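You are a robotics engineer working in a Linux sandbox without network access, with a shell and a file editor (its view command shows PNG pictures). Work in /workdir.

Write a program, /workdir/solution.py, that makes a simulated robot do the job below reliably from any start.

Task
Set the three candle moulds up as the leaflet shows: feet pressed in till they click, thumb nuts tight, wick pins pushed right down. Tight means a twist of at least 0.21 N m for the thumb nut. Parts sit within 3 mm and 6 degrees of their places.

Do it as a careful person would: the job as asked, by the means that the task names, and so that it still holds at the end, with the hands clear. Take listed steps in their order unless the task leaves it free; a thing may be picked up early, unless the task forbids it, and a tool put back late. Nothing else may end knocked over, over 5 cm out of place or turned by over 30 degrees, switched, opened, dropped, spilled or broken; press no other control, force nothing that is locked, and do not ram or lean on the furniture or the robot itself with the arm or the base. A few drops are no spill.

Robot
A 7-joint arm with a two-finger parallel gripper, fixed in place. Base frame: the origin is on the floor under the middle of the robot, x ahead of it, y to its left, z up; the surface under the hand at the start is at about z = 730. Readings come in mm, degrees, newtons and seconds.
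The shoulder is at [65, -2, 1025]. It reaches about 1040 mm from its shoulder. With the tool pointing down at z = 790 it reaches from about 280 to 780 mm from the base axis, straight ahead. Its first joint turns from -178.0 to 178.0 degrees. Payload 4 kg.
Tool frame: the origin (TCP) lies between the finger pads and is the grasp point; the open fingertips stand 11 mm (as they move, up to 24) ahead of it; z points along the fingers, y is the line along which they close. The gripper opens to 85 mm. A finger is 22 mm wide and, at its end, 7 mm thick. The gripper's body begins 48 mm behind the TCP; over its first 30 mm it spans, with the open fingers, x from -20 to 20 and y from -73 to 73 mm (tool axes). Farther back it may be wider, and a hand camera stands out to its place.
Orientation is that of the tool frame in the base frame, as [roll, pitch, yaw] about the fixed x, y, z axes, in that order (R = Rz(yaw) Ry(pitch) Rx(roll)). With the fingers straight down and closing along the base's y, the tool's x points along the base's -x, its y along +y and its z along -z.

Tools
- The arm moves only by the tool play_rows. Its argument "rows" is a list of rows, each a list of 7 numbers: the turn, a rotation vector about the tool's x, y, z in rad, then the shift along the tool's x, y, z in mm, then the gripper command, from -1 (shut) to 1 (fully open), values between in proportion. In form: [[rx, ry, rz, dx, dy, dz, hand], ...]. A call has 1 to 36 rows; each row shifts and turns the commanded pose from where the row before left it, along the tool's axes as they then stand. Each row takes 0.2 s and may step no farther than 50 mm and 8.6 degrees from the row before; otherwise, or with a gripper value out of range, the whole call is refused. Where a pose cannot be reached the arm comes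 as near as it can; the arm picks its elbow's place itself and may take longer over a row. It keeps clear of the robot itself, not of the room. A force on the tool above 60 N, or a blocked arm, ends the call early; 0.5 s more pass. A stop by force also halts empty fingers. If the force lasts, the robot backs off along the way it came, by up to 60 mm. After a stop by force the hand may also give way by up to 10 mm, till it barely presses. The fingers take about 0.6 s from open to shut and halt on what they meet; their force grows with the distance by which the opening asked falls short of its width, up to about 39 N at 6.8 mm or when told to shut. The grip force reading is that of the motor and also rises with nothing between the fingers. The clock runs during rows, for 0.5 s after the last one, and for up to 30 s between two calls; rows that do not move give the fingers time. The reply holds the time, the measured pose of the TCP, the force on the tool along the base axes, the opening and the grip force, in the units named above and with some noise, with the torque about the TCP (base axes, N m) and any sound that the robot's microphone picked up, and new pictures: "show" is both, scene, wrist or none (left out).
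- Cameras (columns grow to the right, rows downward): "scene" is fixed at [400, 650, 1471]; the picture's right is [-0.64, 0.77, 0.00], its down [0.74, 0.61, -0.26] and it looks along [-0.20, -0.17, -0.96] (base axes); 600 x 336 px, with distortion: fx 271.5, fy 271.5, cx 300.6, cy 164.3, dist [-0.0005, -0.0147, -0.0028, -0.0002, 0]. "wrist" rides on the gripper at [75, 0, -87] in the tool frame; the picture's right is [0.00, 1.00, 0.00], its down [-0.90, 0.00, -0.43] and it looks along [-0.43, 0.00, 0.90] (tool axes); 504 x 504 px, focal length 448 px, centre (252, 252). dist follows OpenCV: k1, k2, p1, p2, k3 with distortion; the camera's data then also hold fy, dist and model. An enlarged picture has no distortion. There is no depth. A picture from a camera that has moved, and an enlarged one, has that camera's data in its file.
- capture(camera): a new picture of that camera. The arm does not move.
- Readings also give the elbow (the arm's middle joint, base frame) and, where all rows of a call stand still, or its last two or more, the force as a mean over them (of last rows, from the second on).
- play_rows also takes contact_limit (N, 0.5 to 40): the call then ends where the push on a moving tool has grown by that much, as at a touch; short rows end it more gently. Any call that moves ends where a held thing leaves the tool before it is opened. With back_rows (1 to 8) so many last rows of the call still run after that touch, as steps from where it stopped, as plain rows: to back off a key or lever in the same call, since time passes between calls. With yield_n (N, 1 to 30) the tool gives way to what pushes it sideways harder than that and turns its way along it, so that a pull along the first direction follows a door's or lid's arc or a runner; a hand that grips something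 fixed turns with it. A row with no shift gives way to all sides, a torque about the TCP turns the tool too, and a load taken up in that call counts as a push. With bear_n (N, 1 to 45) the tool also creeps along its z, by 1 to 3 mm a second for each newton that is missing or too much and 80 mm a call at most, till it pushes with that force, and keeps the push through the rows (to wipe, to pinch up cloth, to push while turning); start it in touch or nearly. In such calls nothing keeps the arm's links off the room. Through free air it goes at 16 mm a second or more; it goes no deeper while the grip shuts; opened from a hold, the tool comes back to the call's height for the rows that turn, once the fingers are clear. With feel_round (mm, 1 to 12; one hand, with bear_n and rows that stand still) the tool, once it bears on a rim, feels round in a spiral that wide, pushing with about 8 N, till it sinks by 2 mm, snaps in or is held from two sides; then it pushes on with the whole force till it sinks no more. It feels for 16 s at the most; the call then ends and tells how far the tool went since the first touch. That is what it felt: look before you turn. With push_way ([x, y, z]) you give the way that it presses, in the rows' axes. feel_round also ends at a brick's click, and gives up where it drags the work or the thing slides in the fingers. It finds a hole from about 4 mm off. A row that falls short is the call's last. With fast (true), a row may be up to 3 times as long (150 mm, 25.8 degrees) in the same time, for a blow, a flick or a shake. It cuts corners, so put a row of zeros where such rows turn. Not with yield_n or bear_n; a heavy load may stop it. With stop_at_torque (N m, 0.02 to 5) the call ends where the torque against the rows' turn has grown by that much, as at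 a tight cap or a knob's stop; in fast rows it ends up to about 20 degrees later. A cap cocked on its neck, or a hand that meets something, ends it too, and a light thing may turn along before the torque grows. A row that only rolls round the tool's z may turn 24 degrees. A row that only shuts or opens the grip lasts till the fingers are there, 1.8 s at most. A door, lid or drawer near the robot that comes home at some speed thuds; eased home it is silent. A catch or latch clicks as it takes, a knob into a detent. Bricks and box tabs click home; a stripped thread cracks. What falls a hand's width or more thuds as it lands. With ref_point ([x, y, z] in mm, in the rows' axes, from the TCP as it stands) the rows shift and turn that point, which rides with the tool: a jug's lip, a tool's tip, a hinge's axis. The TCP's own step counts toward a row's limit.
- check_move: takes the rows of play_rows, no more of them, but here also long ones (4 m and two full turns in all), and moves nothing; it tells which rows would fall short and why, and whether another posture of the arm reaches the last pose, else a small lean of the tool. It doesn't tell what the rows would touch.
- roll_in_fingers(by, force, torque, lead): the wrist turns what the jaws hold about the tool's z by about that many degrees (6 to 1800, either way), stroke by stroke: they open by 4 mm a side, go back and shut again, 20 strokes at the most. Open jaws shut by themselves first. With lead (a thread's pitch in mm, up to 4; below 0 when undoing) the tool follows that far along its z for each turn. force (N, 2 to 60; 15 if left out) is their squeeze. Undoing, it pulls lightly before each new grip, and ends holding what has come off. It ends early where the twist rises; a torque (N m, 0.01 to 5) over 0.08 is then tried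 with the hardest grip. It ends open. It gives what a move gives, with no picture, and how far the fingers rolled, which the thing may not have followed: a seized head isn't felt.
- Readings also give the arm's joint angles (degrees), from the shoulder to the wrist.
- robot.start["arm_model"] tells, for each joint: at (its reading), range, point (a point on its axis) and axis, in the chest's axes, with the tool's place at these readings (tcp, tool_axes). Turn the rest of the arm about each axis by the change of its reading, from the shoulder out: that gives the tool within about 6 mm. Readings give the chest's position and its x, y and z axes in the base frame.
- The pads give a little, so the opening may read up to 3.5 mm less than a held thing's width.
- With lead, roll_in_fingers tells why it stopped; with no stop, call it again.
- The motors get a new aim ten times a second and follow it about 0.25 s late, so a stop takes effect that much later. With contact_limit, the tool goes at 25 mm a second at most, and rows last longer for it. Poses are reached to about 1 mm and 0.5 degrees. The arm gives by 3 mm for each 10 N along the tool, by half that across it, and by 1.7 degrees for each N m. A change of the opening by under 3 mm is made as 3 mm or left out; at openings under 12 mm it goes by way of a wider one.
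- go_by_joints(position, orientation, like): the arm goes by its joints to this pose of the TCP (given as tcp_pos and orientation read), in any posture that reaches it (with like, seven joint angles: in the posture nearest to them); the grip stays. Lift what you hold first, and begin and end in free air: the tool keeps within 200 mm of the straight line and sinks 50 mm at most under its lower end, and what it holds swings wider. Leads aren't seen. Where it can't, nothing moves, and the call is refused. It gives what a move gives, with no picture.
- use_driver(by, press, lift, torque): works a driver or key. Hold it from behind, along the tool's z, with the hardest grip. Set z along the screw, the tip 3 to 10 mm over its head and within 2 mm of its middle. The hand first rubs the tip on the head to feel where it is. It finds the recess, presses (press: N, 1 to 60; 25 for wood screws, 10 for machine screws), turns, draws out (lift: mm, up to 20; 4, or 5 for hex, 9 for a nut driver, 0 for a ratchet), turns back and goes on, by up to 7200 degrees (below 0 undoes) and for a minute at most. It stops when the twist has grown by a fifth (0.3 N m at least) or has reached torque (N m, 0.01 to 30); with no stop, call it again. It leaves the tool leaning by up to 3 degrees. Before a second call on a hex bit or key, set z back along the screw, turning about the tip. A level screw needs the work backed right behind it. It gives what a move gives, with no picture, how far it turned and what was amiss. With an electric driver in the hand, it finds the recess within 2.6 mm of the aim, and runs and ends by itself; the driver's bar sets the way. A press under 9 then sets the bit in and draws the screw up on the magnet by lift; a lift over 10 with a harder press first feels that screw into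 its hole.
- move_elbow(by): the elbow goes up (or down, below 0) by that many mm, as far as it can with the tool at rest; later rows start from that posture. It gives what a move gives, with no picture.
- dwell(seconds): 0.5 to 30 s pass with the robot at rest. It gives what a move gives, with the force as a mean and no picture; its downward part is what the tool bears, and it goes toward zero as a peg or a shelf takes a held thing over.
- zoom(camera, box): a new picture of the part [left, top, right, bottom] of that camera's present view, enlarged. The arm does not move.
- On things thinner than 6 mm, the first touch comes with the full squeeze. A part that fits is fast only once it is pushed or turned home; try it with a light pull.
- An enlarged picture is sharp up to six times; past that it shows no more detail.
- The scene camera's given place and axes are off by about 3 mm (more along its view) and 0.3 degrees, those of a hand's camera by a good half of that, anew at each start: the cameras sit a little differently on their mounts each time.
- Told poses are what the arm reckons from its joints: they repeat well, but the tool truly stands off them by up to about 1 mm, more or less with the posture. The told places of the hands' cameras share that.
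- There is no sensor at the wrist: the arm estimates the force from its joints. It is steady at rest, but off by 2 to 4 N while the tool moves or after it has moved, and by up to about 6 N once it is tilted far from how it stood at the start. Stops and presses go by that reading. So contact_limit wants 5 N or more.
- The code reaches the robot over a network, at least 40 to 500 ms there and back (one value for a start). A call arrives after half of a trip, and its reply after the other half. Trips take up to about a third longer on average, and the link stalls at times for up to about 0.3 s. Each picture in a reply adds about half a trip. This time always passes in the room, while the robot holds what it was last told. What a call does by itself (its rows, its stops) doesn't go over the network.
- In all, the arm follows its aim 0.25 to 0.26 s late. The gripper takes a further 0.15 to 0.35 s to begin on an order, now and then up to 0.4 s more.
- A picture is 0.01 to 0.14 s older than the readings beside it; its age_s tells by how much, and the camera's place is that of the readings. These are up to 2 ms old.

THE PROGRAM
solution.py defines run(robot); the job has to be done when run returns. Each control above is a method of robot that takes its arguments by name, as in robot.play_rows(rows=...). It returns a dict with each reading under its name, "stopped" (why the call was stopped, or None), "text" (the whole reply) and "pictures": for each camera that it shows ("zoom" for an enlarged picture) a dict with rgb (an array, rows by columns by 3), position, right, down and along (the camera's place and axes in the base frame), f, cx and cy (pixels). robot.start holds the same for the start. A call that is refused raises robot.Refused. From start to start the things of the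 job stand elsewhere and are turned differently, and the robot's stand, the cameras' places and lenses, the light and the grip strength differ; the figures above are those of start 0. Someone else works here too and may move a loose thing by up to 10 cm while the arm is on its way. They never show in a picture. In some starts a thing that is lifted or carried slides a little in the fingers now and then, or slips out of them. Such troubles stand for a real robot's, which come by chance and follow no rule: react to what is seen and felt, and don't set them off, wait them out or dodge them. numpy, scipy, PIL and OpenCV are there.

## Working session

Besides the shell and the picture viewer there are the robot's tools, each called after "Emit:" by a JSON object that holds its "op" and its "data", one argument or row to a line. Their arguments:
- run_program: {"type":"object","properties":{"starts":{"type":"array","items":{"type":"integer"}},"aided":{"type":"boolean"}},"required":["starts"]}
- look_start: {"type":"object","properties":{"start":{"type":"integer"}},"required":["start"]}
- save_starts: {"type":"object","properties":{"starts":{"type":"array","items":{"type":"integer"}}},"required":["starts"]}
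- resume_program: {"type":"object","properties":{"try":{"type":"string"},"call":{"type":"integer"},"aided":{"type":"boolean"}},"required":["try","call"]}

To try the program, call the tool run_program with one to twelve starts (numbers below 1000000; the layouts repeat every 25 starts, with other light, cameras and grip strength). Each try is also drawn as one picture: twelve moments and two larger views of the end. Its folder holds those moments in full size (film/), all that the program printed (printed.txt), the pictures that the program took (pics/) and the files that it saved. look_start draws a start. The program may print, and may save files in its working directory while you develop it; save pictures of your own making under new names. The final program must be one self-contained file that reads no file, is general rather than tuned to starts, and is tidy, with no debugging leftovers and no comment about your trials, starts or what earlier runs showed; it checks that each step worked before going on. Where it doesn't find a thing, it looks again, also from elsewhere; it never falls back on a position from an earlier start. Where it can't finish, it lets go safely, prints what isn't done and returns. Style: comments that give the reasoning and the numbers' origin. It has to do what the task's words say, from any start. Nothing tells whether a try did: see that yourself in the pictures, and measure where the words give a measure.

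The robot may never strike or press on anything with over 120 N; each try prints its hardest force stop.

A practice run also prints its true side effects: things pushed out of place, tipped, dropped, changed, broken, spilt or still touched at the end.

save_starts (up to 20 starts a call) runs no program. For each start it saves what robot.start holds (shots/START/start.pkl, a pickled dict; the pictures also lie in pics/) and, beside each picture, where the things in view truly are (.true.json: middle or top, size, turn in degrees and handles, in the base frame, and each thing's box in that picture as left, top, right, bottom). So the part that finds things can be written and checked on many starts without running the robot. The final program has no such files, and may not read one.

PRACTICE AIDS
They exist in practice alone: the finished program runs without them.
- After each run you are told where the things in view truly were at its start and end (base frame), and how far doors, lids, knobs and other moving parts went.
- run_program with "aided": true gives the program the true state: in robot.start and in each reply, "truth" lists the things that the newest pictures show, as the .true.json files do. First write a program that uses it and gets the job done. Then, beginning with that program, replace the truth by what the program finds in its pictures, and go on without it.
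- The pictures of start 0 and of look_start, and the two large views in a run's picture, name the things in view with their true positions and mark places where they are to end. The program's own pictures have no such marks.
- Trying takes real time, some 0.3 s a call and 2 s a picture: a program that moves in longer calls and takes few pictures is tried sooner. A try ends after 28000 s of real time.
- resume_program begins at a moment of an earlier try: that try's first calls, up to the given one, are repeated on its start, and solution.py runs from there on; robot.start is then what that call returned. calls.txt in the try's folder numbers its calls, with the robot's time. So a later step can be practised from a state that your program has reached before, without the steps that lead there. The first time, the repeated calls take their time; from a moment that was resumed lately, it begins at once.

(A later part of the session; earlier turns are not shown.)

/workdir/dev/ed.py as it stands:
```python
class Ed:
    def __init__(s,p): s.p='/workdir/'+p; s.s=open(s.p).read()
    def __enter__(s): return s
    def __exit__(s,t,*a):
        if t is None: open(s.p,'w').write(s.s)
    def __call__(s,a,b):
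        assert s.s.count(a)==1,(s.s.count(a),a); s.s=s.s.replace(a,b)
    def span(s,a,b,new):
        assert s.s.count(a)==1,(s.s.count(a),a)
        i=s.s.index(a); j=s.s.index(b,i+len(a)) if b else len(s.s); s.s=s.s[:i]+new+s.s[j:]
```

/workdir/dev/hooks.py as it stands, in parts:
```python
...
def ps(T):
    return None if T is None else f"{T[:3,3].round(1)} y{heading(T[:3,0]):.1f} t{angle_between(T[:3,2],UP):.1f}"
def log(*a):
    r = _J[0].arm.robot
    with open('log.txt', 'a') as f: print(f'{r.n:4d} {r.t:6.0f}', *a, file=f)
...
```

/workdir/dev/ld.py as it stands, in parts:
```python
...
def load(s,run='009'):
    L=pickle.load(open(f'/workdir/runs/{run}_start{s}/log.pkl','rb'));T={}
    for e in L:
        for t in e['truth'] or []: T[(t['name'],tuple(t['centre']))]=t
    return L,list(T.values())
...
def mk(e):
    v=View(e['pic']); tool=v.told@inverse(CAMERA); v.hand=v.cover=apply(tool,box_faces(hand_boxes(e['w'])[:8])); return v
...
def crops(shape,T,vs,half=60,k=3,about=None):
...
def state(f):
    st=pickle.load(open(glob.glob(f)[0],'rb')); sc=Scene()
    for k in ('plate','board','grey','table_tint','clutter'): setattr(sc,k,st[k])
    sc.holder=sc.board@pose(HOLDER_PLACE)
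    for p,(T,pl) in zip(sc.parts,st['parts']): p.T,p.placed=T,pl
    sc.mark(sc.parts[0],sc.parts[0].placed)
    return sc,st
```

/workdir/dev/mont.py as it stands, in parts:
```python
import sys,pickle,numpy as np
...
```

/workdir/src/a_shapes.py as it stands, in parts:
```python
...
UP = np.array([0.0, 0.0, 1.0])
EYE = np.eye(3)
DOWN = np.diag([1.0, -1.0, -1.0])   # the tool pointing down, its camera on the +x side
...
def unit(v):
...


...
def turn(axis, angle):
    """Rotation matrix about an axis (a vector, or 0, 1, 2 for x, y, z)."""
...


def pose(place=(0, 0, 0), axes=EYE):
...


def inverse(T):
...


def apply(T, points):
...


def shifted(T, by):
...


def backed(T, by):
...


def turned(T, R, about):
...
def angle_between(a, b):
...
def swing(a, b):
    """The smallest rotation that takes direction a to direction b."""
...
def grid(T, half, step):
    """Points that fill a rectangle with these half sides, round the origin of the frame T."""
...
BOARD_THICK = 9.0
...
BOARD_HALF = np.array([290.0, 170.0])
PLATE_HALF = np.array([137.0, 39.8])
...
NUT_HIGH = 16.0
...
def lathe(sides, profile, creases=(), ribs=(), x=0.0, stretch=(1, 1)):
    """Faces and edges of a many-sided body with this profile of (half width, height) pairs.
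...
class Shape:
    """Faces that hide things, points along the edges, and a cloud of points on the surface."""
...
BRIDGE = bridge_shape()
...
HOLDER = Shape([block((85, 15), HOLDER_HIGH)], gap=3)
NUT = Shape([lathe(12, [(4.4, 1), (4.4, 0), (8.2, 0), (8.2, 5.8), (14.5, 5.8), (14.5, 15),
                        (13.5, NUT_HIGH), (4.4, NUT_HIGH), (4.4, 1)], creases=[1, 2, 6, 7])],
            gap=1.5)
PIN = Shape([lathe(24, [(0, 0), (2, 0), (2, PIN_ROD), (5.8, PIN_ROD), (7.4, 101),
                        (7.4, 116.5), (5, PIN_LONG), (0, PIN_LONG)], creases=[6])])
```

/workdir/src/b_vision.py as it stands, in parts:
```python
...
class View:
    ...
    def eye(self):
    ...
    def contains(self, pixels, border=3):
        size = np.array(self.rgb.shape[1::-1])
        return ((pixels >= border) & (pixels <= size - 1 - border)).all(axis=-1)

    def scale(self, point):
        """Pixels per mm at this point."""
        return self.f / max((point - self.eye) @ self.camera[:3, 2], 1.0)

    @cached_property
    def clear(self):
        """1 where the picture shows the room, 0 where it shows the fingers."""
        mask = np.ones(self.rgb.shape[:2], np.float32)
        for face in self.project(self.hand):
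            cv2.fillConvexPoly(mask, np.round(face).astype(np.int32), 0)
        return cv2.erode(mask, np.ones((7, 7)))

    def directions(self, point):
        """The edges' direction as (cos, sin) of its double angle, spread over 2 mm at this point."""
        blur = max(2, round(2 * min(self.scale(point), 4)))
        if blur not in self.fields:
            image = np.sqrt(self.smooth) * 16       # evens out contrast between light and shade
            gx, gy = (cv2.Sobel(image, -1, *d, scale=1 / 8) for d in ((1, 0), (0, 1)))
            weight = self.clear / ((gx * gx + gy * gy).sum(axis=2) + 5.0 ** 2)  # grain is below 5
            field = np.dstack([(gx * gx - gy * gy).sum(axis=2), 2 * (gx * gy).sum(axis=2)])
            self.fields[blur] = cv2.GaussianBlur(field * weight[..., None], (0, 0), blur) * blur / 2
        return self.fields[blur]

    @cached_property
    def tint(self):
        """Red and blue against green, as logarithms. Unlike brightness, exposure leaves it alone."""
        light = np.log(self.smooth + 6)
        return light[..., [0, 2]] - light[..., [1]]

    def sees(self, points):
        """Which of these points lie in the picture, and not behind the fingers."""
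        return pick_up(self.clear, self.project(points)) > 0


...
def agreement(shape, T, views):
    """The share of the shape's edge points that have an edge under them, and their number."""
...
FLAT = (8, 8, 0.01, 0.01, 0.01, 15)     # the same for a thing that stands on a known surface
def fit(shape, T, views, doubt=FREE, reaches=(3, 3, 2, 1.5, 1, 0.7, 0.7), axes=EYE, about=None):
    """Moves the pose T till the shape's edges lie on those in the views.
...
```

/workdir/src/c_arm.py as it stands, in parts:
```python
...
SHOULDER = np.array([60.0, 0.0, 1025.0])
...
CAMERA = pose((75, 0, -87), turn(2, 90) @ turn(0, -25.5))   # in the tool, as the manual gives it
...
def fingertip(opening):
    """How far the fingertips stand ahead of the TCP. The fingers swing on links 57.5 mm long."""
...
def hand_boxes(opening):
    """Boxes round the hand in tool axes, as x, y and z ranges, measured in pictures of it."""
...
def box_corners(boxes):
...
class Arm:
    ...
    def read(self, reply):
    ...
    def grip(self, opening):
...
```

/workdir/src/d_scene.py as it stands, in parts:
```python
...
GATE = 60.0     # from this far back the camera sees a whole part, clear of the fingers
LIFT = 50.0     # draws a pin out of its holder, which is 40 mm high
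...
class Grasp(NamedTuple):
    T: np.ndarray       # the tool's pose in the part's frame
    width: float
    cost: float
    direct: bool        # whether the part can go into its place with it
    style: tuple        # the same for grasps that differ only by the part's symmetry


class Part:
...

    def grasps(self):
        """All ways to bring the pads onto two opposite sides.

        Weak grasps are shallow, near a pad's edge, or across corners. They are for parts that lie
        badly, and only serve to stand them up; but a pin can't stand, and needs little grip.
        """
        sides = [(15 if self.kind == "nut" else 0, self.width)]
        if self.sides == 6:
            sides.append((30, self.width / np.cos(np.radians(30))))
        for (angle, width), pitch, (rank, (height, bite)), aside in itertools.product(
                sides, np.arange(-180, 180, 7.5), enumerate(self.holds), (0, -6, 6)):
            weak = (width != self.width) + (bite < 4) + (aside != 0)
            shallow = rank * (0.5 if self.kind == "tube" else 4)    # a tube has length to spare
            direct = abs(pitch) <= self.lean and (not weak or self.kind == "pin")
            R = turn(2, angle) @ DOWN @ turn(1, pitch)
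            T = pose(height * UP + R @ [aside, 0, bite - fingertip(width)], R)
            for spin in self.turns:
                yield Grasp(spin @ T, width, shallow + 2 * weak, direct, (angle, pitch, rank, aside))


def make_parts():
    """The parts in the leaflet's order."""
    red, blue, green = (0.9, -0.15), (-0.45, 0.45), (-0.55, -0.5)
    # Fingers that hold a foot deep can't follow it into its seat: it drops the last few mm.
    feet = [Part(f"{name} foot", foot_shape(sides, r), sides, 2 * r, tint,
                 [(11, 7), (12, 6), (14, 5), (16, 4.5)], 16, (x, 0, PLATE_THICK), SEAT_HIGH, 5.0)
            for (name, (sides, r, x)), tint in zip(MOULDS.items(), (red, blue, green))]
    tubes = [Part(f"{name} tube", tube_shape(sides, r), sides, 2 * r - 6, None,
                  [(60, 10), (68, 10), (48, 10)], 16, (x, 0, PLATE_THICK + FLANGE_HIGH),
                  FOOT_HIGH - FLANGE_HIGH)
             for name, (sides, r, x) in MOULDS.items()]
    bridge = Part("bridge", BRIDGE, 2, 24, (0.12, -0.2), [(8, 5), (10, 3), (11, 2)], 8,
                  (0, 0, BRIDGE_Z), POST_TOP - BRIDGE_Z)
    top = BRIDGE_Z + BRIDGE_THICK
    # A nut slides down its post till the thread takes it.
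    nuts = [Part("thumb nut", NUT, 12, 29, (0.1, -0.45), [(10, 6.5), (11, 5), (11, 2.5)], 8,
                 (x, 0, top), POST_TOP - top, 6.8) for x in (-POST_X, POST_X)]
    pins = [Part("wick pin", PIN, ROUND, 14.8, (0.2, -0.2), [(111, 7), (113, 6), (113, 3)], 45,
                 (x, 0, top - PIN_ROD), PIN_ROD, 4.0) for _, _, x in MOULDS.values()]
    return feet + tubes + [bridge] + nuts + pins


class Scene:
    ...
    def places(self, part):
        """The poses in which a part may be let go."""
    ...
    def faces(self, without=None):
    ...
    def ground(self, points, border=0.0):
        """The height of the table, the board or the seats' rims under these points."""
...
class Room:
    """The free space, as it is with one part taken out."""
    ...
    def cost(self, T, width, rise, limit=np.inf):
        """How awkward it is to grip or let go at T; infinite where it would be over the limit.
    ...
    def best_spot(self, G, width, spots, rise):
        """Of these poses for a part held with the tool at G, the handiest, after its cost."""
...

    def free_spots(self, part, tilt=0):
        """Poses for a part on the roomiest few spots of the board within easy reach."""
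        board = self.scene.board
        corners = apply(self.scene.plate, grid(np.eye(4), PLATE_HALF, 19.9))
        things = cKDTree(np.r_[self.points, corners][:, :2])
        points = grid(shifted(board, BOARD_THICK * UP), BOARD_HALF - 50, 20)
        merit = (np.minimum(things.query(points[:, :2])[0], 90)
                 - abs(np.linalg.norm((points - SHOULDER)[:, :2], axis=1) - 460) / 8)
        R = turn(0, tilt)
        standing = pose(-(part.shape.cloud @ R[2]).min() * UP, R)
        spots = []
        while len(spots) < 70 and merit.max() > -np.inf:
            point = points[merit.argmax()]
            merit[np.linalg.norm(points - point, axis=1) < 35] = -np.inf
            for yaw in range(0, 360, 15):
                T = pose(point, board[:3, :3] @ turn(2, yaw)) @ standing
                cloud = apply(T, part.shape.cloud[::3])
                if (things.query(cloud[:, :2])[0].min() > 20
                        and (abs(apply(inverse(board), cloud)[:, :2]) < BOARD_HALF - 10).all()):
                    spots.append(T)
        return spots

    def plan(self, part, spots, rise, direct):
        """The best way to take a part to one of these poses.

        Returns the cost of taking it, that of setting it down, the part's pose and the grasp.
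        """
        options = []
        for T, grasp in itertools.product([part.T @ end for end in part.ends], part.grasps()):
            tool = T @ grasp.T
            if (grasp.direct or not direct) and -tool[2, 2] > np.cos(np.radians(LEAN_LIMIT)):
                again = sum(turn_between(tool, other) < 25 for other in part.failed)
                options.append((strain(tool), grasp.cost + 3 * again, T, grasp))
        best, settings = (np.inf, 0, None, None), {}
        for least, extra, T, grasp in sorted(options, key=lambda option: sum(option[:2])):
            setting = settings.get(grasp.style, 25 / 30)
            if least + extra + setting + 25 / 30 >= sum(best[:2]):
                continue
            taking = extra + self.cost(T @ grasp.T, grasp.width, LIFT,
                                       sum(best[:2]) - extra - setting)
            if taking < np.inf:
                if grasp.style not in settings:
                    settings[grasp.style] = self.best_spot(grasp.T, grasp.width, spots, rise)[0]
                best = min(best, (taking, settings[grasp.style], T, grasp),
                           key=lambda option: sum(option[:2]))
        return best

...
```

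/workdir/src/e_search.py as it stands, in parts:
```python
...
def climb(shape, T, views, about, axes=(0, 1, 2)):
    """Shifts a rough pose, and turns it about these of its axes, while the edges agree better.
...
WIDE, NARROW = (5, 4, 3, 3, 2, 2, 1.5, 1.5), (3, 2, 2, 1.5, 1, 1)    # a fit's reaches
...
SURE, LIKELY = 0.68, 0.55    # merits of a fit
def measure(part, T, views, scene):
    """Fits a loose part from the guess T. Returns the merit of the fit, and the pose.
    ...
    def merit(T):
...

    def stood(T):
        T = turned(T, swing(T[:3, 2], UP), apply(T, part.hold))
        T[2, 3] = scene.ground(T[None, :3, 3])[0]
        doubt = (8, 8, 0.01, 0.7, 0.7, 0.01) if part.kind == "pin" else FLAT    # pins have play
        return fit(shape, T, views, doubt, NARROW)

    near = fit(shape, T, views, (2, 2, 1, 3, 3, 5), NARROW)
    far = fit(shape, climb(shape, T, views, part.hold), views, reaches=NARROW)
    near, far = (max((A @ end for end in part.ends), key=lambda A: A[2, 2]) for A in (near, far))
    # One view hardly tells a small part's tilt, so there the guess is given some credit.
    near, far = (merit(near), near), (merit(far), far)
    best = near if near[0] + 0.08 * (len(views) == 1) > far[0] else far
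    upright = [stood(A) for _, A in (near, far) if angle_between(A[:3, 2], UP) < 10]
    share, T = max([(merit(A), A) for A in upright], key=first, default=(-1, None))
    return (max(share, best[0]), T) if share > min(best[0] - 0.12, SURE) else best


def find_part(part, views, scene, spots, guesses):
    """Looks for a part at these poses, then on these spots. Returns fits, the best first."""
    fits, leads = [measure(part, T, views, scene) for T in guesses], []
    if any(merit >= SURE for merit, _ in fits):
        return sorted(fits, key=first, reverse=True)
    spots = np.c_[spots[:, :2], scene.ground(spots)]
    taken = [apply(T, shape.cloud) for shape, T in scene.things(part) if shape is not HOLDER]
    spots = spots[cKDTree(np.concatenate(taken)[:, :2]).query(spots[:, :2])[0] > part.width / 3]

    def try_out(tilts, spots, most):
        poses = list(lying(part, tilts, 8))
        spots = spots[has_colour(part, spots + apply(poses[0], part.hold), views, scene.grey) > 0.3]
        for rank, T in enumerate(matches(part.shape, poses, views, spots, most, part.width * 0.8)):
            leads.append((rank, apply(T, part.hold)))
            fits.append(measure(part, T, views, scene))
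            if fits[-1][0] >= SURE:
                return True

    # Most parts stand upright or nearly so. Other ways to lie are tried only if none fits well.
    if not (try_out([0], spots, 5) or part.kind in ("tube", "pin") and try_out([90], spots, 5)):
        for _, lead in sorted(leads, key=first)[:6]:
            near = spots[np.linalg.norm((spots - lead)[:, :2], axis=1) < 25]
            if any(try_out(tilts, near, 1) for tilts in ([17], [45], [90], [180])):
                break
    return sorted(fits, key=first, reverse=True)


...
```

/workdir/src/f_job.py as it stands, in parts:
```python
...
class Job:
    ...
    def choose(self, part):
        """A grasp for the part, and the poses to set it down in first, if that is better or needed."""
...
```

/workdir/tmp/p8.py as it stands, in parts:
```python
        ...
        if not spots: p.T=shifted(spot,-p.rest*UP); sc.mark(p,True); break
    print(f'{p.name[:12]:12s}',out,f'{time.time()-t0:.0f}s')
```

```bash
cd /workdir && cat >> dev/ld.py <<'E'
import re
def view_at(run,call,st=None):
    "the wrist view taken at (or last before) this call; .tool is the tool's pose"
    caps=[int(l.split()[0]) for l in open(f'runs/{run}/calls.txt') if 'capture' in l]
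    k=max(i for i,c in enumerate(caps) if c<=call); f=sorted(glob.glob(f'runs/{run}/pics/*_wrist.json'),key=lambda f:int(f.split('/')[-1].split('_')[0]))[1:][k]
    w=[float(re.findall(r'\] ([\d.]+) \[',l)[-1]) for l in open(f'runs/{run}/arm.txt') if int(l.split()[0])<=caps[k]][-1]
    j=json.load(open(f)); j['rgb']=np.array(Image.open(f[:-5]+'.png').convert('RGB'))
    v=mk(dict(pic=j,w=w)); v.tool=v.told@inverse(CAMERA); v.w=w
    if st: v.camera=v.told@st['mount']
    return v
def events(run,word,name=None):
    "(call, line, part name, grasp style) of log lines with this word"
    cur=g=None
    for l in open(f'runs/{run}/log.txt'):
        if '==' in l: cur=re.search(r'== ([a-z -]+)',l)[1].strip()
        if ' grasp ' in l: g=tuple(map(float,re.search(r'\((.*?)\)',l)[1].split(',')))
        if f' {word} ' in l and (name is None or cur and name in cur): yield int(l.split()[0]),l,cur,g
def state_at(run,call):
    return state([f for f in sorted(glob.glob(f'runs/{run}/state_*')) if int(f.split('state_')[1][:4])<=call][-1])
RUNS=lambda pat='02[6-9]*': [d[5:] for d in sorted(glob.glob('runs/'+pat))]
E
cat > tmp/b1.py <<'E'
exec(open('dev/ld.py').read())
HOLES=Shape(BRIDGE.pieces[1:])
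for run in RUNS():
    if run in('027_start104',): continue
    for c,l,name,g in list(events(run,'held','bridge'))[:3]:
        sc,st=state_at(run,c); v=view_at(run,c,st); p=sc.parts[6]
        G=[x for x in p.grasps() if x.style==g][0].T
        E=v.tool@inverse(G); E=max((E@s for s in p.turns),key=lambda T:T[:3,0]@v.tool[:3,0]); res=[]
        for pitch in range(-9,10,3):
            for x in (-4,0,4):
                T=turned(shifted(E,x*E[:3,0]),turn(v.tool[:3,1],pitch),apply(E,p.hold))
                along,closing=E[:3,2],v.tool[:3,1]; aside=unit(np.cross(closing,along)); axes=np.c_[aside,np.cross(along,aside),along]
                T=fit(BRIDGE,T,[v],(3,.5,3,1,5,3),axes=axes,about=p.hold)
                a=agreement(BRIDGE,T,[v]); h=agreement(HOLES,T,[v]); D=inverse(E)@T
                res.append((round(a[0],2),a[1],round(h[0],2),h[1],(apply(D,p.hold)-p.hold).round(1),round(np.degrees(np.arcsin(D[0,2])),1)))
        f=lambda r:' '.join(map(str,r))
        print(run[9:],c,g[1:],'| plain',f(res[10]),'| best',f(max(res,key=lambda r:r[0])),'| holes',f(max(res,key=lambda r:r[2]*r[3]+r[0]*r[1]/4)))
E
python tmp/b1.py
```

```text
1 240 (0.0, 0.0, 0.0) | plain 0.81 101 0.48 56 [ 0.1  0.1 -3. ] -1.2 | best 0.84 106 0.5 56 [ 0.8  0.1 -3. ] -1.7 | holes 0.84 106 0.5 56 [ 0.8  0.1 -3. ] -1.7
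1 244 (0.0, 0.0, 0.0) | plain 0.85 102 0.47 60 [ 0.4  0.1 -2.7] 0.0 | best 0.85 102 0.47 60 [ 0.4  0.1 -2.7] 0.0 | holes 0.85 102 0.47 60 [ 0.4  0.1 -2.7] 0.0
18 227 (0.0, 1.0, 0.0) | plain 0.92 102 0.52 60 [-0.3 -0.2 -2. ] 0.3 | best 0.92 102 0.52 60 [-0.3 -0.2 -1.9] 0.6 | holes 0.92 102 0.53 60 [-0.3 -0.2 -2. ] 0.2
18 242 (0.0, 0.0, 0.0) | plain 0.86 92 0.48 60 [ 0.2 -0.2  0.2] -0.5 | best 0.87 92 0.5 60 [ 0.  -0.2 -0. ] -0.8 | holes 0.87 92 0.5 60 [ 0.  -0.2 -0. ] -0.8
18 246 (0.0, 0.0, 0.0) | plain 0.84 92 0.45 60 [ 0.2 -0.2  0.4] 0.1 | best 0.84 92 0.45 60 [ 0.2 -0.2  0.4] 0.1 | holes 0.84 92 0.45 60 [ 0.2 -0.2  0.4] 0.1
2 234 (0.0, 0.0, 0.0) | plain 0.84 106 0.4 60 [ 0.   0.  -0.1] -0.5 | best 0.88 106 0.48 60 [0.3 0.  0.2] -0.1 | holes 0.88 106 0.48 60 [0.3 0.  0.2] -0.1
2 238 (0.0, 0.0, 0.0) | plain 0.83 106 0.45 60 [ 0.1 -0.  -0.1] -0.9 | best 0.85 106 0.49 57 [-0.2  0.  -0.5] -1.5 | holes 0.85 106 0.49 57 [-0.2  0.  -0.5] -1.5
20 244 (0.0, 0.0, 0.0) | plain 0.8 94 0.35 60 [ 0.4 -0.3  0.5] -0.6 | best 0.89 93 0.48 60 [ 0.  -0.3  0. ] -1.1 | holes 0.89 93 0.48 60 [ 0.  -0.3  0. ] -1.1
20 248 (0.0, 0.0, 0.0) | plain 0.85 93 0.52 60 [-0.  -0.2  0.2] -0.9 | best 0.9 93 0.57 60 [-0.  -0.2  0. ] -1.2 | holes 0.9 93 0.58 60 [ 0.  -0.3 -0. ] -1.4
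22 208 (0.0, 0.0, 0.0) | plain 0.84 92 0.44 57 [ 0.4 -0.4 -0. ] -0.2 | best 0.87 92 0.49 55 [ 1.1 -0.4  0.5] 0.3 | holes 0.82 96 0.48 60 [ 0.4 -0.4 -0.1] -0.5
22 212 (0.0, 0.0, 0.0) | plain 0.82 92 0.46 59 [ 0.4 -0.4 -0.1] -0.4 | best 0.88 96 0.43 60 [ 0.6 -0.4 -0.2] -1.8 | holes 0.79 96 0.58 57 [ 0.8 -0.4 -0.2] -2.7
100 209 (0.0, 0.0, 0.0) | plain 0.86 97 0.47 60 [ 0.1 -0.   0.2] -0.6 | best 0.87 94 0.57 56 [0.4 0.  0.7] 0.6 | holes 0.87 94 0.57 56 [0.4 0.  0.7] 0.6
100 213 (0.0, 0.0, 0.0) | plain 0.85 97 0.47 60 [0.1 0.  0.4] -0.2 | best 0.86 97 0.47 60 [0.1 0.  0.5] -0.1 | holes 0.86 97 0.47 60 [0.1 0.  0.5] -0.1
100 221 (0.0, 0.0, 0.0) | plain 0.88 97 0.73 56 [ 0.3 -0.   0.8] -2.8 | best 0.9 97 0.73 56 [ 0.3 -0.   0.8] -2.8 | holes 0.9 97 0.73 56 [ 0.3 -0.   0.8] -2.8
103 217 (0.0, 0.0, 0.0) | plain 0.88 92 0.42 60 [-0.1 -0.1  1.1] -0.2 | best 0.89 92 0.43 60 [ 0.  -0.2  1.3] 0.2 | holes 0.89 92 0.43 60 [ 0.  -0.2  1.3] 0.2
103 221 (0.0, 0.0, 0.0) | plain 0.82 94 0.4 60 [-0.1 -0.1  0.8] -0.9 | best 0.86 93 0.45 60 [-0.  -0.1  1. ] -0.7 | holes 0.86 93 0.45 60 [-0.  -0.1  1. ] -0.7
105 238 (0.0, 0.0, 0.0) | plain 0.88 85 0.48 60 [-0.4 -0.1  0.4] 0.3 | best 0.88 85 0.48 60 [-0.4 -0.1  0.5] 0.6 | holes 0.88 85 0.48 60 [-0.4 -0.1  0.5] 0.6
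105 242 (0.0, 0.0, 0.0) | plain 0.85 85 0.5 60 [-0.3 -0.1  0.4] 0.2 | best 0.85 85 0.48 60 [-0.4 -0.1  0.6] 0.5 | holes 0.85 85 0.5 60 [-0.3 -0.1  0.4] 0.2
106 249 (0.0, 0.0, 0.0) | plain 0.89 98 0.48 60 [ 0.   0.1 -0.4] -0.3 | best 0.9 98 0.57 60 [ 0.2  0.1 -0.2] -0.0 | holes 0.9 98 0.57 60 [ 0.2  0.1 -0.2] -0.0
106 253 (0.0, 0.0, 0.0) | plain 0.9 93 0.53 60 [ 0.1  0.2 -0.5] -1.1 | best 0.9 93 0.53 60 [ 0.1  0.2 -0.4] -0.9 | holes 0.9 93 0.53 60 [ 0.1  0.2 -0.4] -0.9
106 261 (0.0, 0.0, 0.0) | plain 0.89 98 0.5 60 [ 0.1  0.2 -0.3] -0.7 | best 0.89 98 0.48 60 [ 0.1  0.2 -0.2] -0.6 | holes 0.89 98 0.5 60 [ 0.1  0.2 -0.3] -0.7
107 260 (0.0, 0.0, 0.0) | plain 0.87 87 0.47 60 [0.2 0.2 0.1] -0.2 | best 0.9 86 0.6 60 [0.3 0.2 0.3] 0.2 | holes 0.9 86 0.6 60 [0.3 0.2 0.3] 0.2
107 264 (0.0, 0.0, 0.0) | plain 0.89 85 0.5 60 [ 0.1  0.1 -0.1] -0.6 | best 0.89 85 0.5 60 [ 0.1  0.1 -0.1] -0.6 | holes 0.89 85 0.5 60 [ 0.1  0.1 -0.1] -0.6
108 210 (0.0, 0.0, 0.0) | plain 0.9 92 0.53 60 [-0.1  0.4  0.2] -0.0 | best 0.91 92 0.53 60 [-0.1  0.4  0.3] 0.1 | holes 0.91 92 0.53 60 [-0.1  0.4  0.3] 0.1
108 214 (0.0, 0.0, 0.0) | plain 0.87 92 0.65 60 [-0.1  0.4  0.1] -0.9 | best 0.9 92 0.53 60 [-0.2  0.4  0.4] 0.2 | holes 0.87 92 0.65 60 [-0.1  0.4  0.1] -0.9
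109 223 (0.0, 0.0, 0.0) | plain 0.89 87 0.48 60 [0.2 0.  0.5] 0.0 | best 0.9 87 0.52 60 [0.2 0.1 0.7] 0.2 | holes 0.9 87 0.52 60 [0.2 0.1 0.7] 0.2
109 227 (0.0, 0.0, 0.0) | plain 0.82 87 0.45 55 [0.2 0.2 0.4] -0.9 | best 0.82 87 0.44 55 [0.2 0.2 0.5] -0.7 | holes 0.8 87 0.47 60 [0.2 0.2 0.7] -0.1
111 225 (0.0, 0.0, 0.0) | plain 0.81 96 0.45 60 [ 0.2 -0.2  0.1] -1.4 | best 0.84 88 0.42 60 [ 0.  -0.1  0.3] -0.3 | holes 0.81 96 0.45 60 [ 0.2 -0.2  0.1] -1.4
111 229 (0.0, 0.0, 0.0) | plain 0.83 90 0.52 60 [-0.1 -0.1  0.2] -0.4 | best 0.84 90 0.53 60 [-0.1 -0.1  0.2] -0.4 | holes 0.83 92 0.57 60 [-0.  -0.1  0. ] -0.7
111 236 (0.0, 0.0, 0.0) | plain 0.81 89 0.57 60 [ 0.6 -0.2  1. ] -1.6 | best 0.81 78 0.25 32 [ 5.5 -0.1  1.5] -0.8 | holes 0.81 89 0.57 60 [ 0.6 -0.2  1. ] -1.6
113 260 (0.0, 0.0, 0.0) | plain 0.84 93 0.4 60 [0.3 0.1 0.1] 0.2 | best 0.86 93 0.43 60 [0.4 0.1 0.3] 0.5 | holes 0.86 93 0.43 60 [0.4 0.1 0.3] 0.5
113 264 (0.0, 0.0, 0.0) | plain 0.83 93 0.35 60 [0.3 0.1 0.1] 0.3 | best 0.9 93 0.48 60 [0.5 0.1 0.4] 0.7 | holes 0.9 93 0.48 60 [0.5 0.1 0.4] 0.7
```

```bash
cd /workdir && python - <<'E'
import sys; sys.path.insert(0,'dev')
from ed import Ed
with Ed('src/e_search.py') as r:
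    r.span("    def stood(T):","def find_part(",'''    def stood(T):
        T = turned(T, swing(T[:3, 2], UP * np.sign(T[2, 2])), apply(T, part.hold))
        T[2, 3] = scene.ground(T[None, :3, 3])[0] + shape.high[2] * (T[2, 2] < 0)
        doubt = (8, 8, 0.01, 0.7, 0.7, 0.01) if part.kind == "pin" else FLAT    # pins have play
        return fit(shape, T, views, doubt, NARROW)

    near = fit(shape, T, views, (2, 2, 1, 3, 3, 5), NARROW)
    far = fit(shape, climb(shape, T, views, part.hold), views, reaches=NARROW)
    near, far = (max((A @ end for end in part.ends), key=lambda A: A[2, 2]) for A in (near, far))
    # One view hardly tells a small part's tilt, so there the guess is given some credit.
    near, far = (merit(near), near), (merit(far), far)
    best = near if near[0] + 0.08 * (len(views) == 1) > far[0] else far
    level = [stood(A) for _, A in (near, far) if abs(A[2, 2]) > np.cos(np.radians(10))]
    if part.kind == "nut":      # from above, only its small collar tells which way up it is
        level += [stood(climb(shape, stood(A @ pose(axes=DOWN)), views, part.hold, [])) for A in level]
    share, T = max([(merit(A), A) for A in level], key=first, default=(-1, None))
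    return (max(share, best[0]), T) if share > min(best[0] - 0.12, SURE) else best


''')
E
grep -n "def find_part" -B3 -A3 src/e_search.py; cat > tmp/n1.py <<'E'
exec(open('dev/ld.py').read())
for run in RUNS():
    if run in('027_start104',): continue
    out=[]
    for c,l,name,g in events(run,'gate','nut'):
        sc,st=state_at(run,c); v=view_at(run,c,st); p=[q for q,d in zip(sc.parts,st.get('done',[q.placed for q in sc.parts])) if q.kind=='nut' and not d][0]
        G=[x for x in p.grasps() if x.style==g][0].T
        E=backed(v.tool,-GATE)@inverse(G)
        v.cover=np.r_[v.hand,sc.faces(p)]
        m,T=measure(p,E,[v],sc)
        F=T@pose(axes=DOWN); F[2,3]=sc.ground(F[None,:3,3])[0]+16*(F[2,2]<0); F=fit(NUT,climb(NUT,F,[v],p.hold,[]),[v],FLAT,NARROW)
        out.append(f'{c}: {m:.2f} t{angle_between(T[:3,2],UP):.0f} ({agreement(NUT,T,[v])[0]:.2f} vs {agreement(NUT,F,[v])[0]:.2f})')
    print(run[9:],' | '.join(out))
E
python tmp/n1.py
```

```text
200-    return (max(share, best[0]), T) if share > min(best[0] - 0.12, SURE) else best
201-
202-
203:def find_part(part, views, scene, spots, guesses):
204-    """Looks for a part at these poses, then on these spots. Returns fits, the best first."""
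205-    fits, leads = [measure(part, T, views, scene) for T in guesses], []
206-    if any(merit >= SURE for merit, _ in fits):
1 255: 0.74 t0 (0.83 vs 0.30) | 322: 0.69 t0 (0.76 vs 0.34)
14 
18 258: 0.59 t0 (0.66 vs 0.43) | 314: 0.69 t0 (0.77 vs 0.43)
2 249: 0.71 t0 (0.79 vs 0.32) | 306: 0.70 t42 (0.79 vs 0.31) | 321: 0.71 t0 (0.80 vs 0.28)
20 259: 0.70 t0 (0.79 vs 0.36) | 316: 0.76 t0 (0.82 vs 0.30)
22 223: 0.70 t0 (0.79 vs 0.33) | 280: 0.70 t40 (0.80 vs 0.21) | 283: 0.78 t40 (0.88 vs 0.41) | 298: 0.70 t0 (0.77 vs 0.33)
100 236: 0.70 t0 (0.79 vs 0.31) | 250: 0.76 t0 (0.85 vs 0.34) | 306: 0.63 t0 (0.69 vs 0.30)
103 232: 0.69 t0 (0.78 vs 0.33) | 289: 0.70 t0 (0.78 vs 0.36)
105 253: 0.69 t0 (0.77 vs 0.40) | 310: 0.69 t0 (0.78 vs 0.40)
106 277: 0.52 t9 (0.59 vs 0.36) | 280: 0.58 t13 (0.65 vs 0.36) | 337: 0.61 t0 (0.69 vs 0.28)
107 275: 0.75 t0 (0.84 vs 0.23) | 332: 0.70 t0 (0.79 vs 0.27) | 348: 0.33 t0 (0.30 vs 0.61) | 355: 0.49 t180 (0.54 vs 0.53) | 358: 0.52 t0 (0.48 vs 0.67)
108 225: 0.85 t14 (0.97 vs 0.51) | 240: 0.69 t0 (0.70 vs 0.42) | 297: 0.71 t0 (0.80 vs 0.28)
109 238: 0.73 t0 (0.83 vs 0.33) | 295: 0.67 t0 (0.75 vs 0.35)
111 
112 
113 275: 0.65 t0 (0.71 vs 0.44) | 331: 0.75 t0 (0.84 vs 0.22)
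115 
```

```bash
cd /workdir && python - <<'E'
import sys; sys.path.insert(0,'dev')
from ed import Ed
with Ed('src/e_search.py') as r:
    r("""    if part.kind == "nut":      # from above, only its small collar tells which way up it is
        level += [stood(climb(shape, stood(A @ pose(axes=DOWN)), views, part.hold, [])) for A in level]
""","""    if part.kind == "nut":      # from above, only its small collar tells which way up it is
        over = turned(T, T[:3, :3] @ DOWN @ T[:3, :3].T, apply(T, shape.middle))
        level += [stood(climb(shape, stood(A), views, part.hold, [])) for A in (T, over)]
""")
E
cat >> tmp/n1.py <<'E'
    if run=='027_start107':
        ims=[]
        for c in (348,355,358):
            sc,st=state_at(run,c); v=view_at(run,c,st); p=sc.parts[8]
            for fl in (0,1):
                T=pose([327,395,739+16*fl],DOWN if fl else EYE)
                T=max((fit(NUT,climb(NUT,T@pose(axes=turn(2,y)),[v],p.hold,[]),[v],FLAT,NARROW) for y in (0,10,20)),key=lambda T:agreement(NUT,T,[v])[0])
                print(c,fl,ps(T),agreement(NUT,T,[v])); ims+=crops(NUT,T,[v],50,4)
        cv2.imwrite('tmp/a.png',np.vstack([np.hstack(ims[0::2]),np.hstack(ims[1::2])])[...,::-1])
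E
python tmp/n1.py | grep -E "^(107|106|18|3[0-9][0-9] )"
```

```text
18 258: 0.62 t0 (0.70 vs 0.43) | 314: 0.69 t0 (0.77 vs 0.43)
106 277: 0.52 t9 (0.59 vs 0.36) | 280: 0.58 t13 (0.65 vs 0.36) | 337: 0.62 t0 (0.70 vs 0.28)
107 275: 0.75 t0 (0.84 vs 0.23) | 332: 0.70 t0 (0.79 vs 0.27) | 348: 0.34 t0 (0.38 vs 0.63) | 355: 0.52 t180 (0.59 vs 0.52) | 358: 0.52 t0 (0.48 vs 0.67)
348 0 [327.3 395.  736. ] y-3.5 t0.0 (np.float64(0.4506172839506173), 162)
348 1 [325.7 393.7 752. ] y-9.7 t180.0 (np.float64(0.6620689655172414), 145)
355 0 [327.1 394.9 736. ] y-0.1 t0.0 (np.float64(0.5030674846625767), 163)
355 1 [327.1 393.8 753.5] y-4.3 t180.0 (np.float64(0.6575342465753424), 146)
358 0 [327.3 394.8 736. ] y23.2 t0.0 (np.float64(0.6441717791411042), 163)
358 1 [326.7 394.1 753.5] y-5.7 t180.0 (np.float64(0.7551020408163265), 147)
```

View /workdir/tmp/a.png

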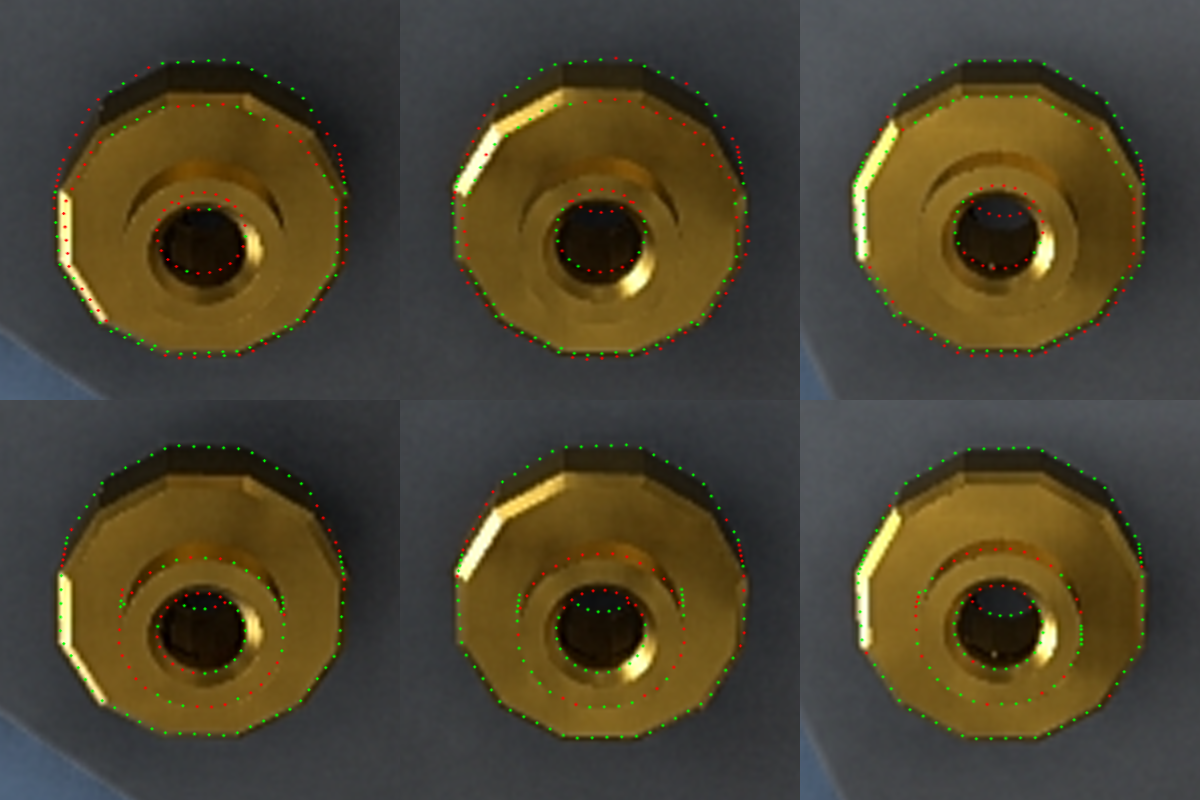

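```bash
cd /workdir && cat > tmp/n2.py <<'E'
exec(open('dev/ld.py').read())
run='027_start107'; V=[]
for c in (348,355,358):
    sc,st=state_at(run,c); V.append(view_at(run,c,st))
for run,cs in (('026_start2',(306,)),('026_start22',(280,283)),('027_start108',(225,))): pass
def nut(rc,h,cr,b=4.2): return Shape([lathe(12,[(b,2),(b,1.2),(5.3,0),(rc,0),(rc,h),(13.5,h),(14.5,h+1),(14.5,15),(13.5,16),(4.4,16),(b,2)],creases=cr)],gap=1.5)
for rc in (7.2,7.5,7.8):
  for h in (5.4,6,6.6):
    S=nut(rc,h,[1,3,6,8,9]); o=[]
    for v in V:
        T=max((fit(S,pose([327,394.5,755],turn(2,y)@DOWN),[v],FLAT,NARROW) for y in (0,10,20)),key=lambda T:agreement(S,T,[v])[0]); o.append(agreement(S,T,[v])[0])
    print(rc,h,np.round(o,2),ps(T))
for cr in ([1,3,6,8,9],[1,6,8,9],[1,2,3,6,8,9],[1,3,5,8,9],[1,5,8,9],[1,3,5,6,8,9]):
    S=nut(7.5,6,cr); o=[]
    for fl in (1,0):
      for v in V:
        T=max((fit(S,pose([327,394.5+d,739+16*fl],turn(2,y)@(DOWN if fl else EYE)),[v],FLAT,NARROW) for y in (0,10,20) for d in (0,)),key=lambda T:agreement(S,T,[v])[0]); o.append(agreement(S,T,[v])[0])
    print(cr,np.round(o,2))
E
python tmp/n2.py
```

```text
7.2 5.4 [0.62 0.67 0.7 ] [327.  394.4 755. ] y22.6 t180.0
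7.2 6 [0.59 0.68 0.72] [326.9 394.3 755. ] y-6.8 t180.0
7.2 6.6 [0.57 0.67 0.7 ] [326.9 394.2 755. ] y22.0 t180.0
7.5 5.4 [0.68 0.71 0.78] [327.  394.4 755. ] y22.8 t180.0
7.5 6 [0.67 0.73 0.78] [326.9 394.3 755. ] y-6.8 t180.0
7.5 6.6 [0.6  0.72 0.77] [326.9 394.2 755. ] y22.1 t180.0
7.8 5.4 [0.74 0.75 0.83] [327.  394.4 755. ] y-6.8 t180.0
7.8 6 [0.72 0.8  0.84] [326.9 394.3 755. ] y22.7 t180.0
7.8 6.6 [0.69 0.79 0.84] [326.9 394.2 755. ] y-6.9 t180.0
[1, 3, 6, 8, 9] [0.67 0.73 0.78 0.41 0.35 0.47]
[1, 6, 8, 9] [0.7  0.73 0.81 0.41 0.35 0.47]
[1, 2, 3, 6, 8, 9] [0.67 0.76 0.78 0.41 0.35 0.47]
[1, 3, 5, 8, 9] [0.59 0.55 0.74 0.41 0.35 0.47]
[1, 5, 8, 9] [0.66 0.59 0.77 0.41 0.35 0.47]
[1, 3, 5, 6, 8, 9] [0.66 0.62 0.76 0.41 0.35 0.47]
```

```bash
cd /workdir && python - <<'E'
import sys; sys.path.insert(0,'dev')
from ed import Ed
with Ed('src/a_shapes.py') as r:
    r.span("NUT = Shape(","PIN = Shape(",'''NUT = Shape([lathe(12, [(4.2, 2), (4.2, 1.2), (5.3, 0), (7.9, 0), (7.9, 5.8), (13.5, 5.8),
                        (14.5, 6.8), (14.5, 15), (13.5, NUT_HIGH), (4.4, NUT_HIGH), (4.2, 2)],
                   creases=[1, 3, 6, 8, 9])], gap=1.5)
''')
with Ed('src/e_search.py') as r:
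    r("views, part.hold, [])) for A","views, part.hold, [2])) for A")
E
python tmp/n1.py | grep -vE "^(3[0-9][0-9] )|^11[125] $"
```

```text
1 255: 0.72 t0 (0.81 vs 0.33) | 322: 0.66 t0 (0.73 vs 0.34)
14 
18 258: 0.66 t0 (0.74 vs 0.35) | 314: 0.65 t0 (0.71 vs 0.44)
2 249: 0.71 t0 (0.79 vs 0.35) | 306: 0.73 t43 (0.82 vs 0.42) | 321: 0.71 t0 (0.77 vs 0.39)
20 259: 0.69 t0 (0.74 vs 0.43) | 316: 0.73 t0 (0.80 vs 0.36)
22 223: 0.70 t0 (0.78 vs 0.44) | 280: 0.69 t36 (0.78 vs 0.43) | 283: 0.75 t39 (0.84 vs 0.23) | 298: 0.68 t0 (0.76 vs 0.38)
100 236: 0.68 t0 (0.77 vs 0.37) | 250: 0.77 t0 (0.84 vs 0.30) | 306: 0.66 t0 (0.72 vs 0.34)
103 232: 0.69 t0 (0.78 vs 0.42) | 289: 0.69 t0 (0.78 vs 0.46)
105 253: 0.68 t0 (0.77 vs 0.51) | 310: 0.66 t0 (0.74 vs 0.47)
106 277: 0.64 t10 (0.73 vs 0.31) | 280: 0.58 t13 (0.65 vs 0.40) | 337: 0.59 t0 (0.66 vs 0.36)
107 275: 0.75 t0 (0.84 vs 0.49) | 332: 0.69 t0 (0.78 vs 0.29) | 348: 0.67 t180 (0.75 vs 0.61) | 355: 0.71 t180 (0.80 vs 0.44) | 358: 0.77 t180 (0.86 vs 0.44)
108 225: 0.70 t10 (0.80 vs 0.36) | 240: 0.69 t0 (0.78 vs 0.54) | 297: 0.73 t0 (0.82 vs 0.37)
109 238: 0.72 t0 (0.81 vs 0.46) | 295: 0.69 t0 (0.76 vs 0.42)
113 275: 0.69 t0 (0.70 vs 0.39) | 331: 0.75 t0 (0.82 vs 0.38)
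```

```bash
cd /workdir && python - <<'E'
import sys; sys.path.insert(0,'dev')
from ed import Ed
with Ed('src/d_scene.py') as r:
    r.span("    def grasps(self):","def make_parts",'''    @cached_property
    def grasps(self):
        """All ways to bring the pads onto two opposite sides.

        Weak grasps are shallow, near a pad's edge, near the end of a side, or across corners. They
        are for parts that lie badly, and only serve to stand them up; but a pin can't stand, and
        needs little grip.
        """
        sides = [(15 if self.kind == "nut" else 0, self.width, 0)]
        if self.sides == 6:
            sides.append((30, self.width / np.cos(np.radians(30)), 0))
        if self.sides <= 4:
            sides += [(0, self.width, way * self.shape.high[0] * 0.6) for way in (-1, 1)]
        grasps = []
        for (angle, width, along), pitch, (rank, (height, bite)), aside in itertools.product(
                sides, np.arange(-180, 180, 7.5), enumerate(self.holds), (0, -6, 6, -9, 9)):
            weak = (width != self.width) + (along != 0) + (bite < 4) + (aside / 6) ** 2
            shallow = rank * (0.5 if self.kind == "tube" else 4)    # a tube has length to spare
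            direct = abs(pitch) <= self.lean and (not weak or self.kind == "pin")
            R = turn(2, angle) @ DOWN @ turn(1, pitch)
            T = pose([along, 0, height] + R @ [aside, 0, bite - fingertip(width)], R)
            grasps += [Grasp(spin @ T, width, pitch, shallow + 2 * weak, direct,
                             (angle, pitch, rank, aside, along)) for spin in self.turns]
        return grasps


''')
    r("    width: float\n","    width: float\n    pitch: float        # against the part's axis\n")
    r("part.grasps())","part.grasps)")
    r.span("    def free_spots(self","    def plan(self",'''    def free_spots(self, part, tilt=0):
        """Poses for a part on the roomiest few spots of the board within easy reach.

        A part that isn't upright has to lie so that the leaning hand can turn it further. It may
        drop the last 3 mm, since the fingers that turn a nut over stand out past it.
        """
        board = self.scene.board
        corners = apply(self.scene.plate, grid(np.eye(4), PLATE_HALF, 19.9))
        things = cKDTree(np.r_[self.points, corners][:, :2])
        points = grid(shifted(board, BOARD_THICK * UP), BOARD_HALF - 50, 20)
        merit = (np.minimum(things.query(points[:, :2])[0], 90)
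                 - abs(np.linalg.norm((points - SHOULDER)[:, :2], axis=1) - 460) / 8)
        R = turn(0, tilt)
        standing = pose(-(part.shape.cloud @ R[2]).min() * UP, R)
        onward = [grasp for grasp in part.grasps if abs(grasp.pitch) == tilt - 45
                  and (standing @ grasp.T)[2, 2] < -0.7 and self.above(standing @ grasp.T, grasp)]
        onward = sorted(onward, key=lambda grasp: grasp.cost)[:4]
        spots = []
        while len(spots) < 70 and merit.max() > -np.inf:
            point = points[merit.argmax()]
            merit[np.linalg.norm(points - point, axis=1) < 35] = -np.inf
            for yaw in range(0, 360, 15):
                T = pose(point, board[:3, :3] @ turn(2, yaw)) @ standing
                cloud = apply(T, part.shape.cloud[::3])
                if (things.query(cloud[:, :2])[0].min() < 20
                        or (abs(apply(inverse(board), cloud)[:, :2]) > BOARD_HALF - 10).any()):
                    continue
                if not tilt:
                    spots.append(T)
                elif any(self.cost(T @ grasp.T, grasp.width, LIFT, 12) < np.inf for grasp in onward):
                    spots.append(shifted(T, 3 * UP))
        return spots

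''')
    r(""" and self.above(standing @ grasp.T, grasp)]""","""
                  and apply(standing @ grasp.T, box_corners(hand_boxes(grasp.width)))[..., 2].min() > 1.5]""")
E
sed -i 's/p.grasps()/p.grasps/g' tmp/*.py; sed -i 's/x.style==g\]/x.style[:len(g)]==g]/' tmp/n1.py tmp/b1.py
cat > tmp/p9.py <<'E'
# dropped or moved parts: how often can the planner get them back?  args: seed count [kinds] [moved]
exec(open('dev/ld.py').read())
class J: pass
rng=np.random.default_rng(int(sys.argv[1])); kinds=sys.argv[3].split(',') if len(sys.argv)>3 else 0; moved=len(sys.argv)>4
files=[f for f in sorted(glob.glob('runs/02[67]*/state_*')) if not kinds or any(k in f.split('state_')[1] for k in kinds)]
for it in range(int(sys.argv[2])):
    f=rng.choice(files); run=f.split('/')[1]
    sc,st=state(f); j=J(); j.scene=sc
    todo=[p for p,d in zip(sc.parts,st.get('done',[p.placed for p in sc.parts])) if not d and not p.placed]
    if not todo or todo[0].T is None or todo[0].kind not in f: continue
    p=todo[0]; a=p.T[:3,3].copy(); b=apply(sc.plate@p.place,[0,0,0])
    others=cKDTree(np.r_[Room(sc,p).points,grid(shifted(sc.plate,6*UP),PLATE_HALF,4)])
    for _ in range(200):
        tilt=0 if moved else rng.choice({'pin':[90],'bridge':[0],'tube':[0,90,90]}.get(p.kind,[0,90,180,180]))
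        R=turn(2,rng.uniform(0,360))@turn(0,tilt+(3 if p.kind=='pin' else 0)*-1)
        xy=(a+(b-a)*rng.uniform()+rng.normal(0,40,3))[:2] if not moved else (a+turn(2,rng.uniform(0,360))@[rng.uniform(30,100),0,0])[:2]
        T=pose([*(xy-(R@p.shape.middle)[:2]),0],R)
        c=apply(T,p.shape.cloud); g=sc.ground(c)
        T[2,3]=(g-c[:,2]).max()
        if g.max()<745 and np.ptp(g)<1 and others.query(apply(T,p.shape.cloud))[0].min()>(10 if moved else 3): break
    else: continue
    p.T=T; t0=time.time(); out=f'{run[9:]:3s} {p.name[:12]:12s} t{tilt:3d} at{apply(inverse(sc.plate),apply(T,p.shape.middle)).round()} r{np.hypot(*(T[:2,3]-SHOULDER[:2])):.0f} gap{others.query(apply(T,p.shape.cloud))[0].min():.0f}'
    for k in range(6):
        room=Room(sc,p)
        try: g,spots=Job.choose(j,p)
        except Trouble as e: out+=' FAIL'; pickle.dump((f,sc.parts.index(p),T),open(f'tmp/fail_{sys.argv[1]}_{it}.pkl','wb')); out+=f' {it}'; break
        sp=spots or sc.places(p); c,spot=room.best_spot(g.T,g.width,sp,20 if spots else p.entry-p.rest+20)
        out+=f" {','.join(str(int(x)) for x in g.style[1:])}:{room.cost(p.T@g.T,g.width,LIFT):.0f}+{c:.0f}{'S' if spots else ''}"
        p.T=spot
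        if not spots: break
        p.T[2,3]-=apply(spot,p.shape.cloud)[:,2].min()-739
    else: out+=' LOOP'
    print(out,f'{time.time()-t0:.0f}s',flush=True)
E
timeout 550 python tmp/p9.py 1 20 foot,nut > tmp/p9a.txt 2>&1 & timeout 550 python tmp/p9.py 2 24 pin,tube > tmp/p9b.txt 2>&1 ; wait; cat tmp/p9a.txt tmp/p9b.txt | cut -c1-170
```

```text
104 square foot  t180 at[-220.  -31.   14.] r732 gap19 -165,0,0,-14:3+1S -180,0,0,0:1+1S -180,0,0,0:1+1S -180,0,0,0:1+1S -180,0,0,0:1+1S -180,0,0,0:1+1S LOOP 172s
22  square foot  t 90 at[  -6. -140.   24.] r395 gap6 45,0,6,-14:6+4S 0,0,0,0:1+5 8s
18  thumb nut    t 90 at[ -78. -138.   15.] r575 gap84 FAIL 2 17s
115 square foot  t180 at[-211.  -27.   14.] r705 gap45 -135,0,0,0:5+4S 37,0,6,0:6+3S -15,1,0,0:2+3 33s
104 thumb nut    t180 at[ 123. -124.    8.] r397 gap70 -180,2,0,0:1+1S -180,2,0,0:1+1S -180,2,0,0:1+1S -180,2,0,0:1+1S -180,2,0,0:1+1S -180,2,0,0:1+1S LOOP 91s
2   thumb nut    t180 at[ -47. -146.    8.] r483 gap91 -180,2,0,0:1+1S -180,2,0,0:1+1S -180,2,0,0:1+1S -180,2,0,0:1+1S -180,2,0,0:1+1S -180,2,0,0:1+1S LOOP 87s
111 round foot   t 90 at[-216.   91.   27.] r747 gap65 105,0,0,0:1+1S -52,0,-6,0:4+6S 0,0,0,0:1+1 16s
109 thumb nut    t  0 at[-106.  -73.    8.] r571 gap18 -7,0,0,0:2+3 0s
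20  thumb nut    t180 at[ 79. -95.   8.] r534 gap41 -180,2,0,0:2+1S -180,2,0,0:1+1S -180,2,0,0:1+1S -180,2,0,0:1+1S -180,2,0,0:1+1S -180,2,0,0:1+1S LOOP 83s
104 thumb nut    t  0 at[-104.  -77.    8.] r608 gap23 -7,0,0,0:2+3 0s
100 square foot  t 90 at[ -77. -139.   24.] r457 gap16 90,0,0,0:2+1S -45,0,-6,0:8+4S 0,0,0,0:1+5 30s
109 six-sided tu t 90 at[204.  47.  23.] r428 gap41 52,2,-9,0:11+5S 0,0,0,0:1+1 8s
104 round tube   t 90 at[ 203. -123.   24.] r344 gap24 45,0,0,0:4+4S 0,0,0,0:1+1 7s
20  wick pin     t 90 at[24. 69.  6.] r612 gap9 FAIL 2 0s
103 round tube   t  0 at[  39. -151.   40.] r402 gap13 0,0,0,0:1+1 0s
2   wick pin     t 90 at[-17.  56.   5.] r546 gap12 FAIL 4 0s
2   six-sided tu t 90 at[  51. -151.   24.] r436 gap3 52,2,-9,0:11+5S 0,0,0,0:1+1 6s
18  wick pin     t 90 at[-16.  62.   6.] r713 gap10 FAIL 6 1s
109 six-sided tu t 90 at[194.  -5.  23.] r433 gap16 -45,0,0,0:5+4S 0,0,0,0:1+1 10s
1   square tube  t  0 at[211.  48.  40.] r514 gap38 0,0,0,0:1+1 0s
106 six-sided tu t  0 at[247. -71.  40.] r364 gap87 0,0,0,0:1+1 0s
113 wick pin     t 90 at[-164.  109.    5.] r851 gap18 FAIL 10 1s
113 round tube   t 90 at[ 236. -130.   24.] r401 gap57 -90,0,0,0:1+1S 45,0,0,0:4+4S 0,0,0,0:1+1 15s
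109 round tube   t  0 at[244. -63.  39.] r350 gap27 0,0,0,0:1+1 0s
22  square tube  t  0 at[118.  80.  40.] r622 gap10 0,0,0,0:2+1 0s
108 square tube  t 90 at[223.  59.  22.] r483 gap62 -52,0,0,0:3+5S 0,0,0,0:1+1 9s
100 round tube   t  0 at[151. -83.  40.] r350 gap22 0,0,0,0:1+1 0s
18  wick pin     t 90 at[-50.  60.   6.] r638 gap12 FAIL 16 0s
105 round tube   t 90 at[ 170. -127.   24.] r298 gap8 45,0,0,0:5+4S 0,0,0,0:1+1 7s
107 round tube   t 90 at[184.  30.  24.] r486 gap10 52,0,0,0:4+6S 0,0,0,0:1+1 9s
20  wick pin     t 90 at[-30. 167.  -4.] r719 gap23 FAIL 19 0s
109 wick pin     t 90 at[-46.  70.   5.] r574 gap5 FAIL 20 0s
100 wick pin     t 90 at[84. 67.  5.] r548 gap16 FAIL 21 1s
18  wick pin     t 90 at[ 54. 162.  -4.] r680 gap11 FAIL 22 0s
100 square tube  t  0 at[189.  35.  41.] r445 gap28 0,0,0,0:1+1 0s
```

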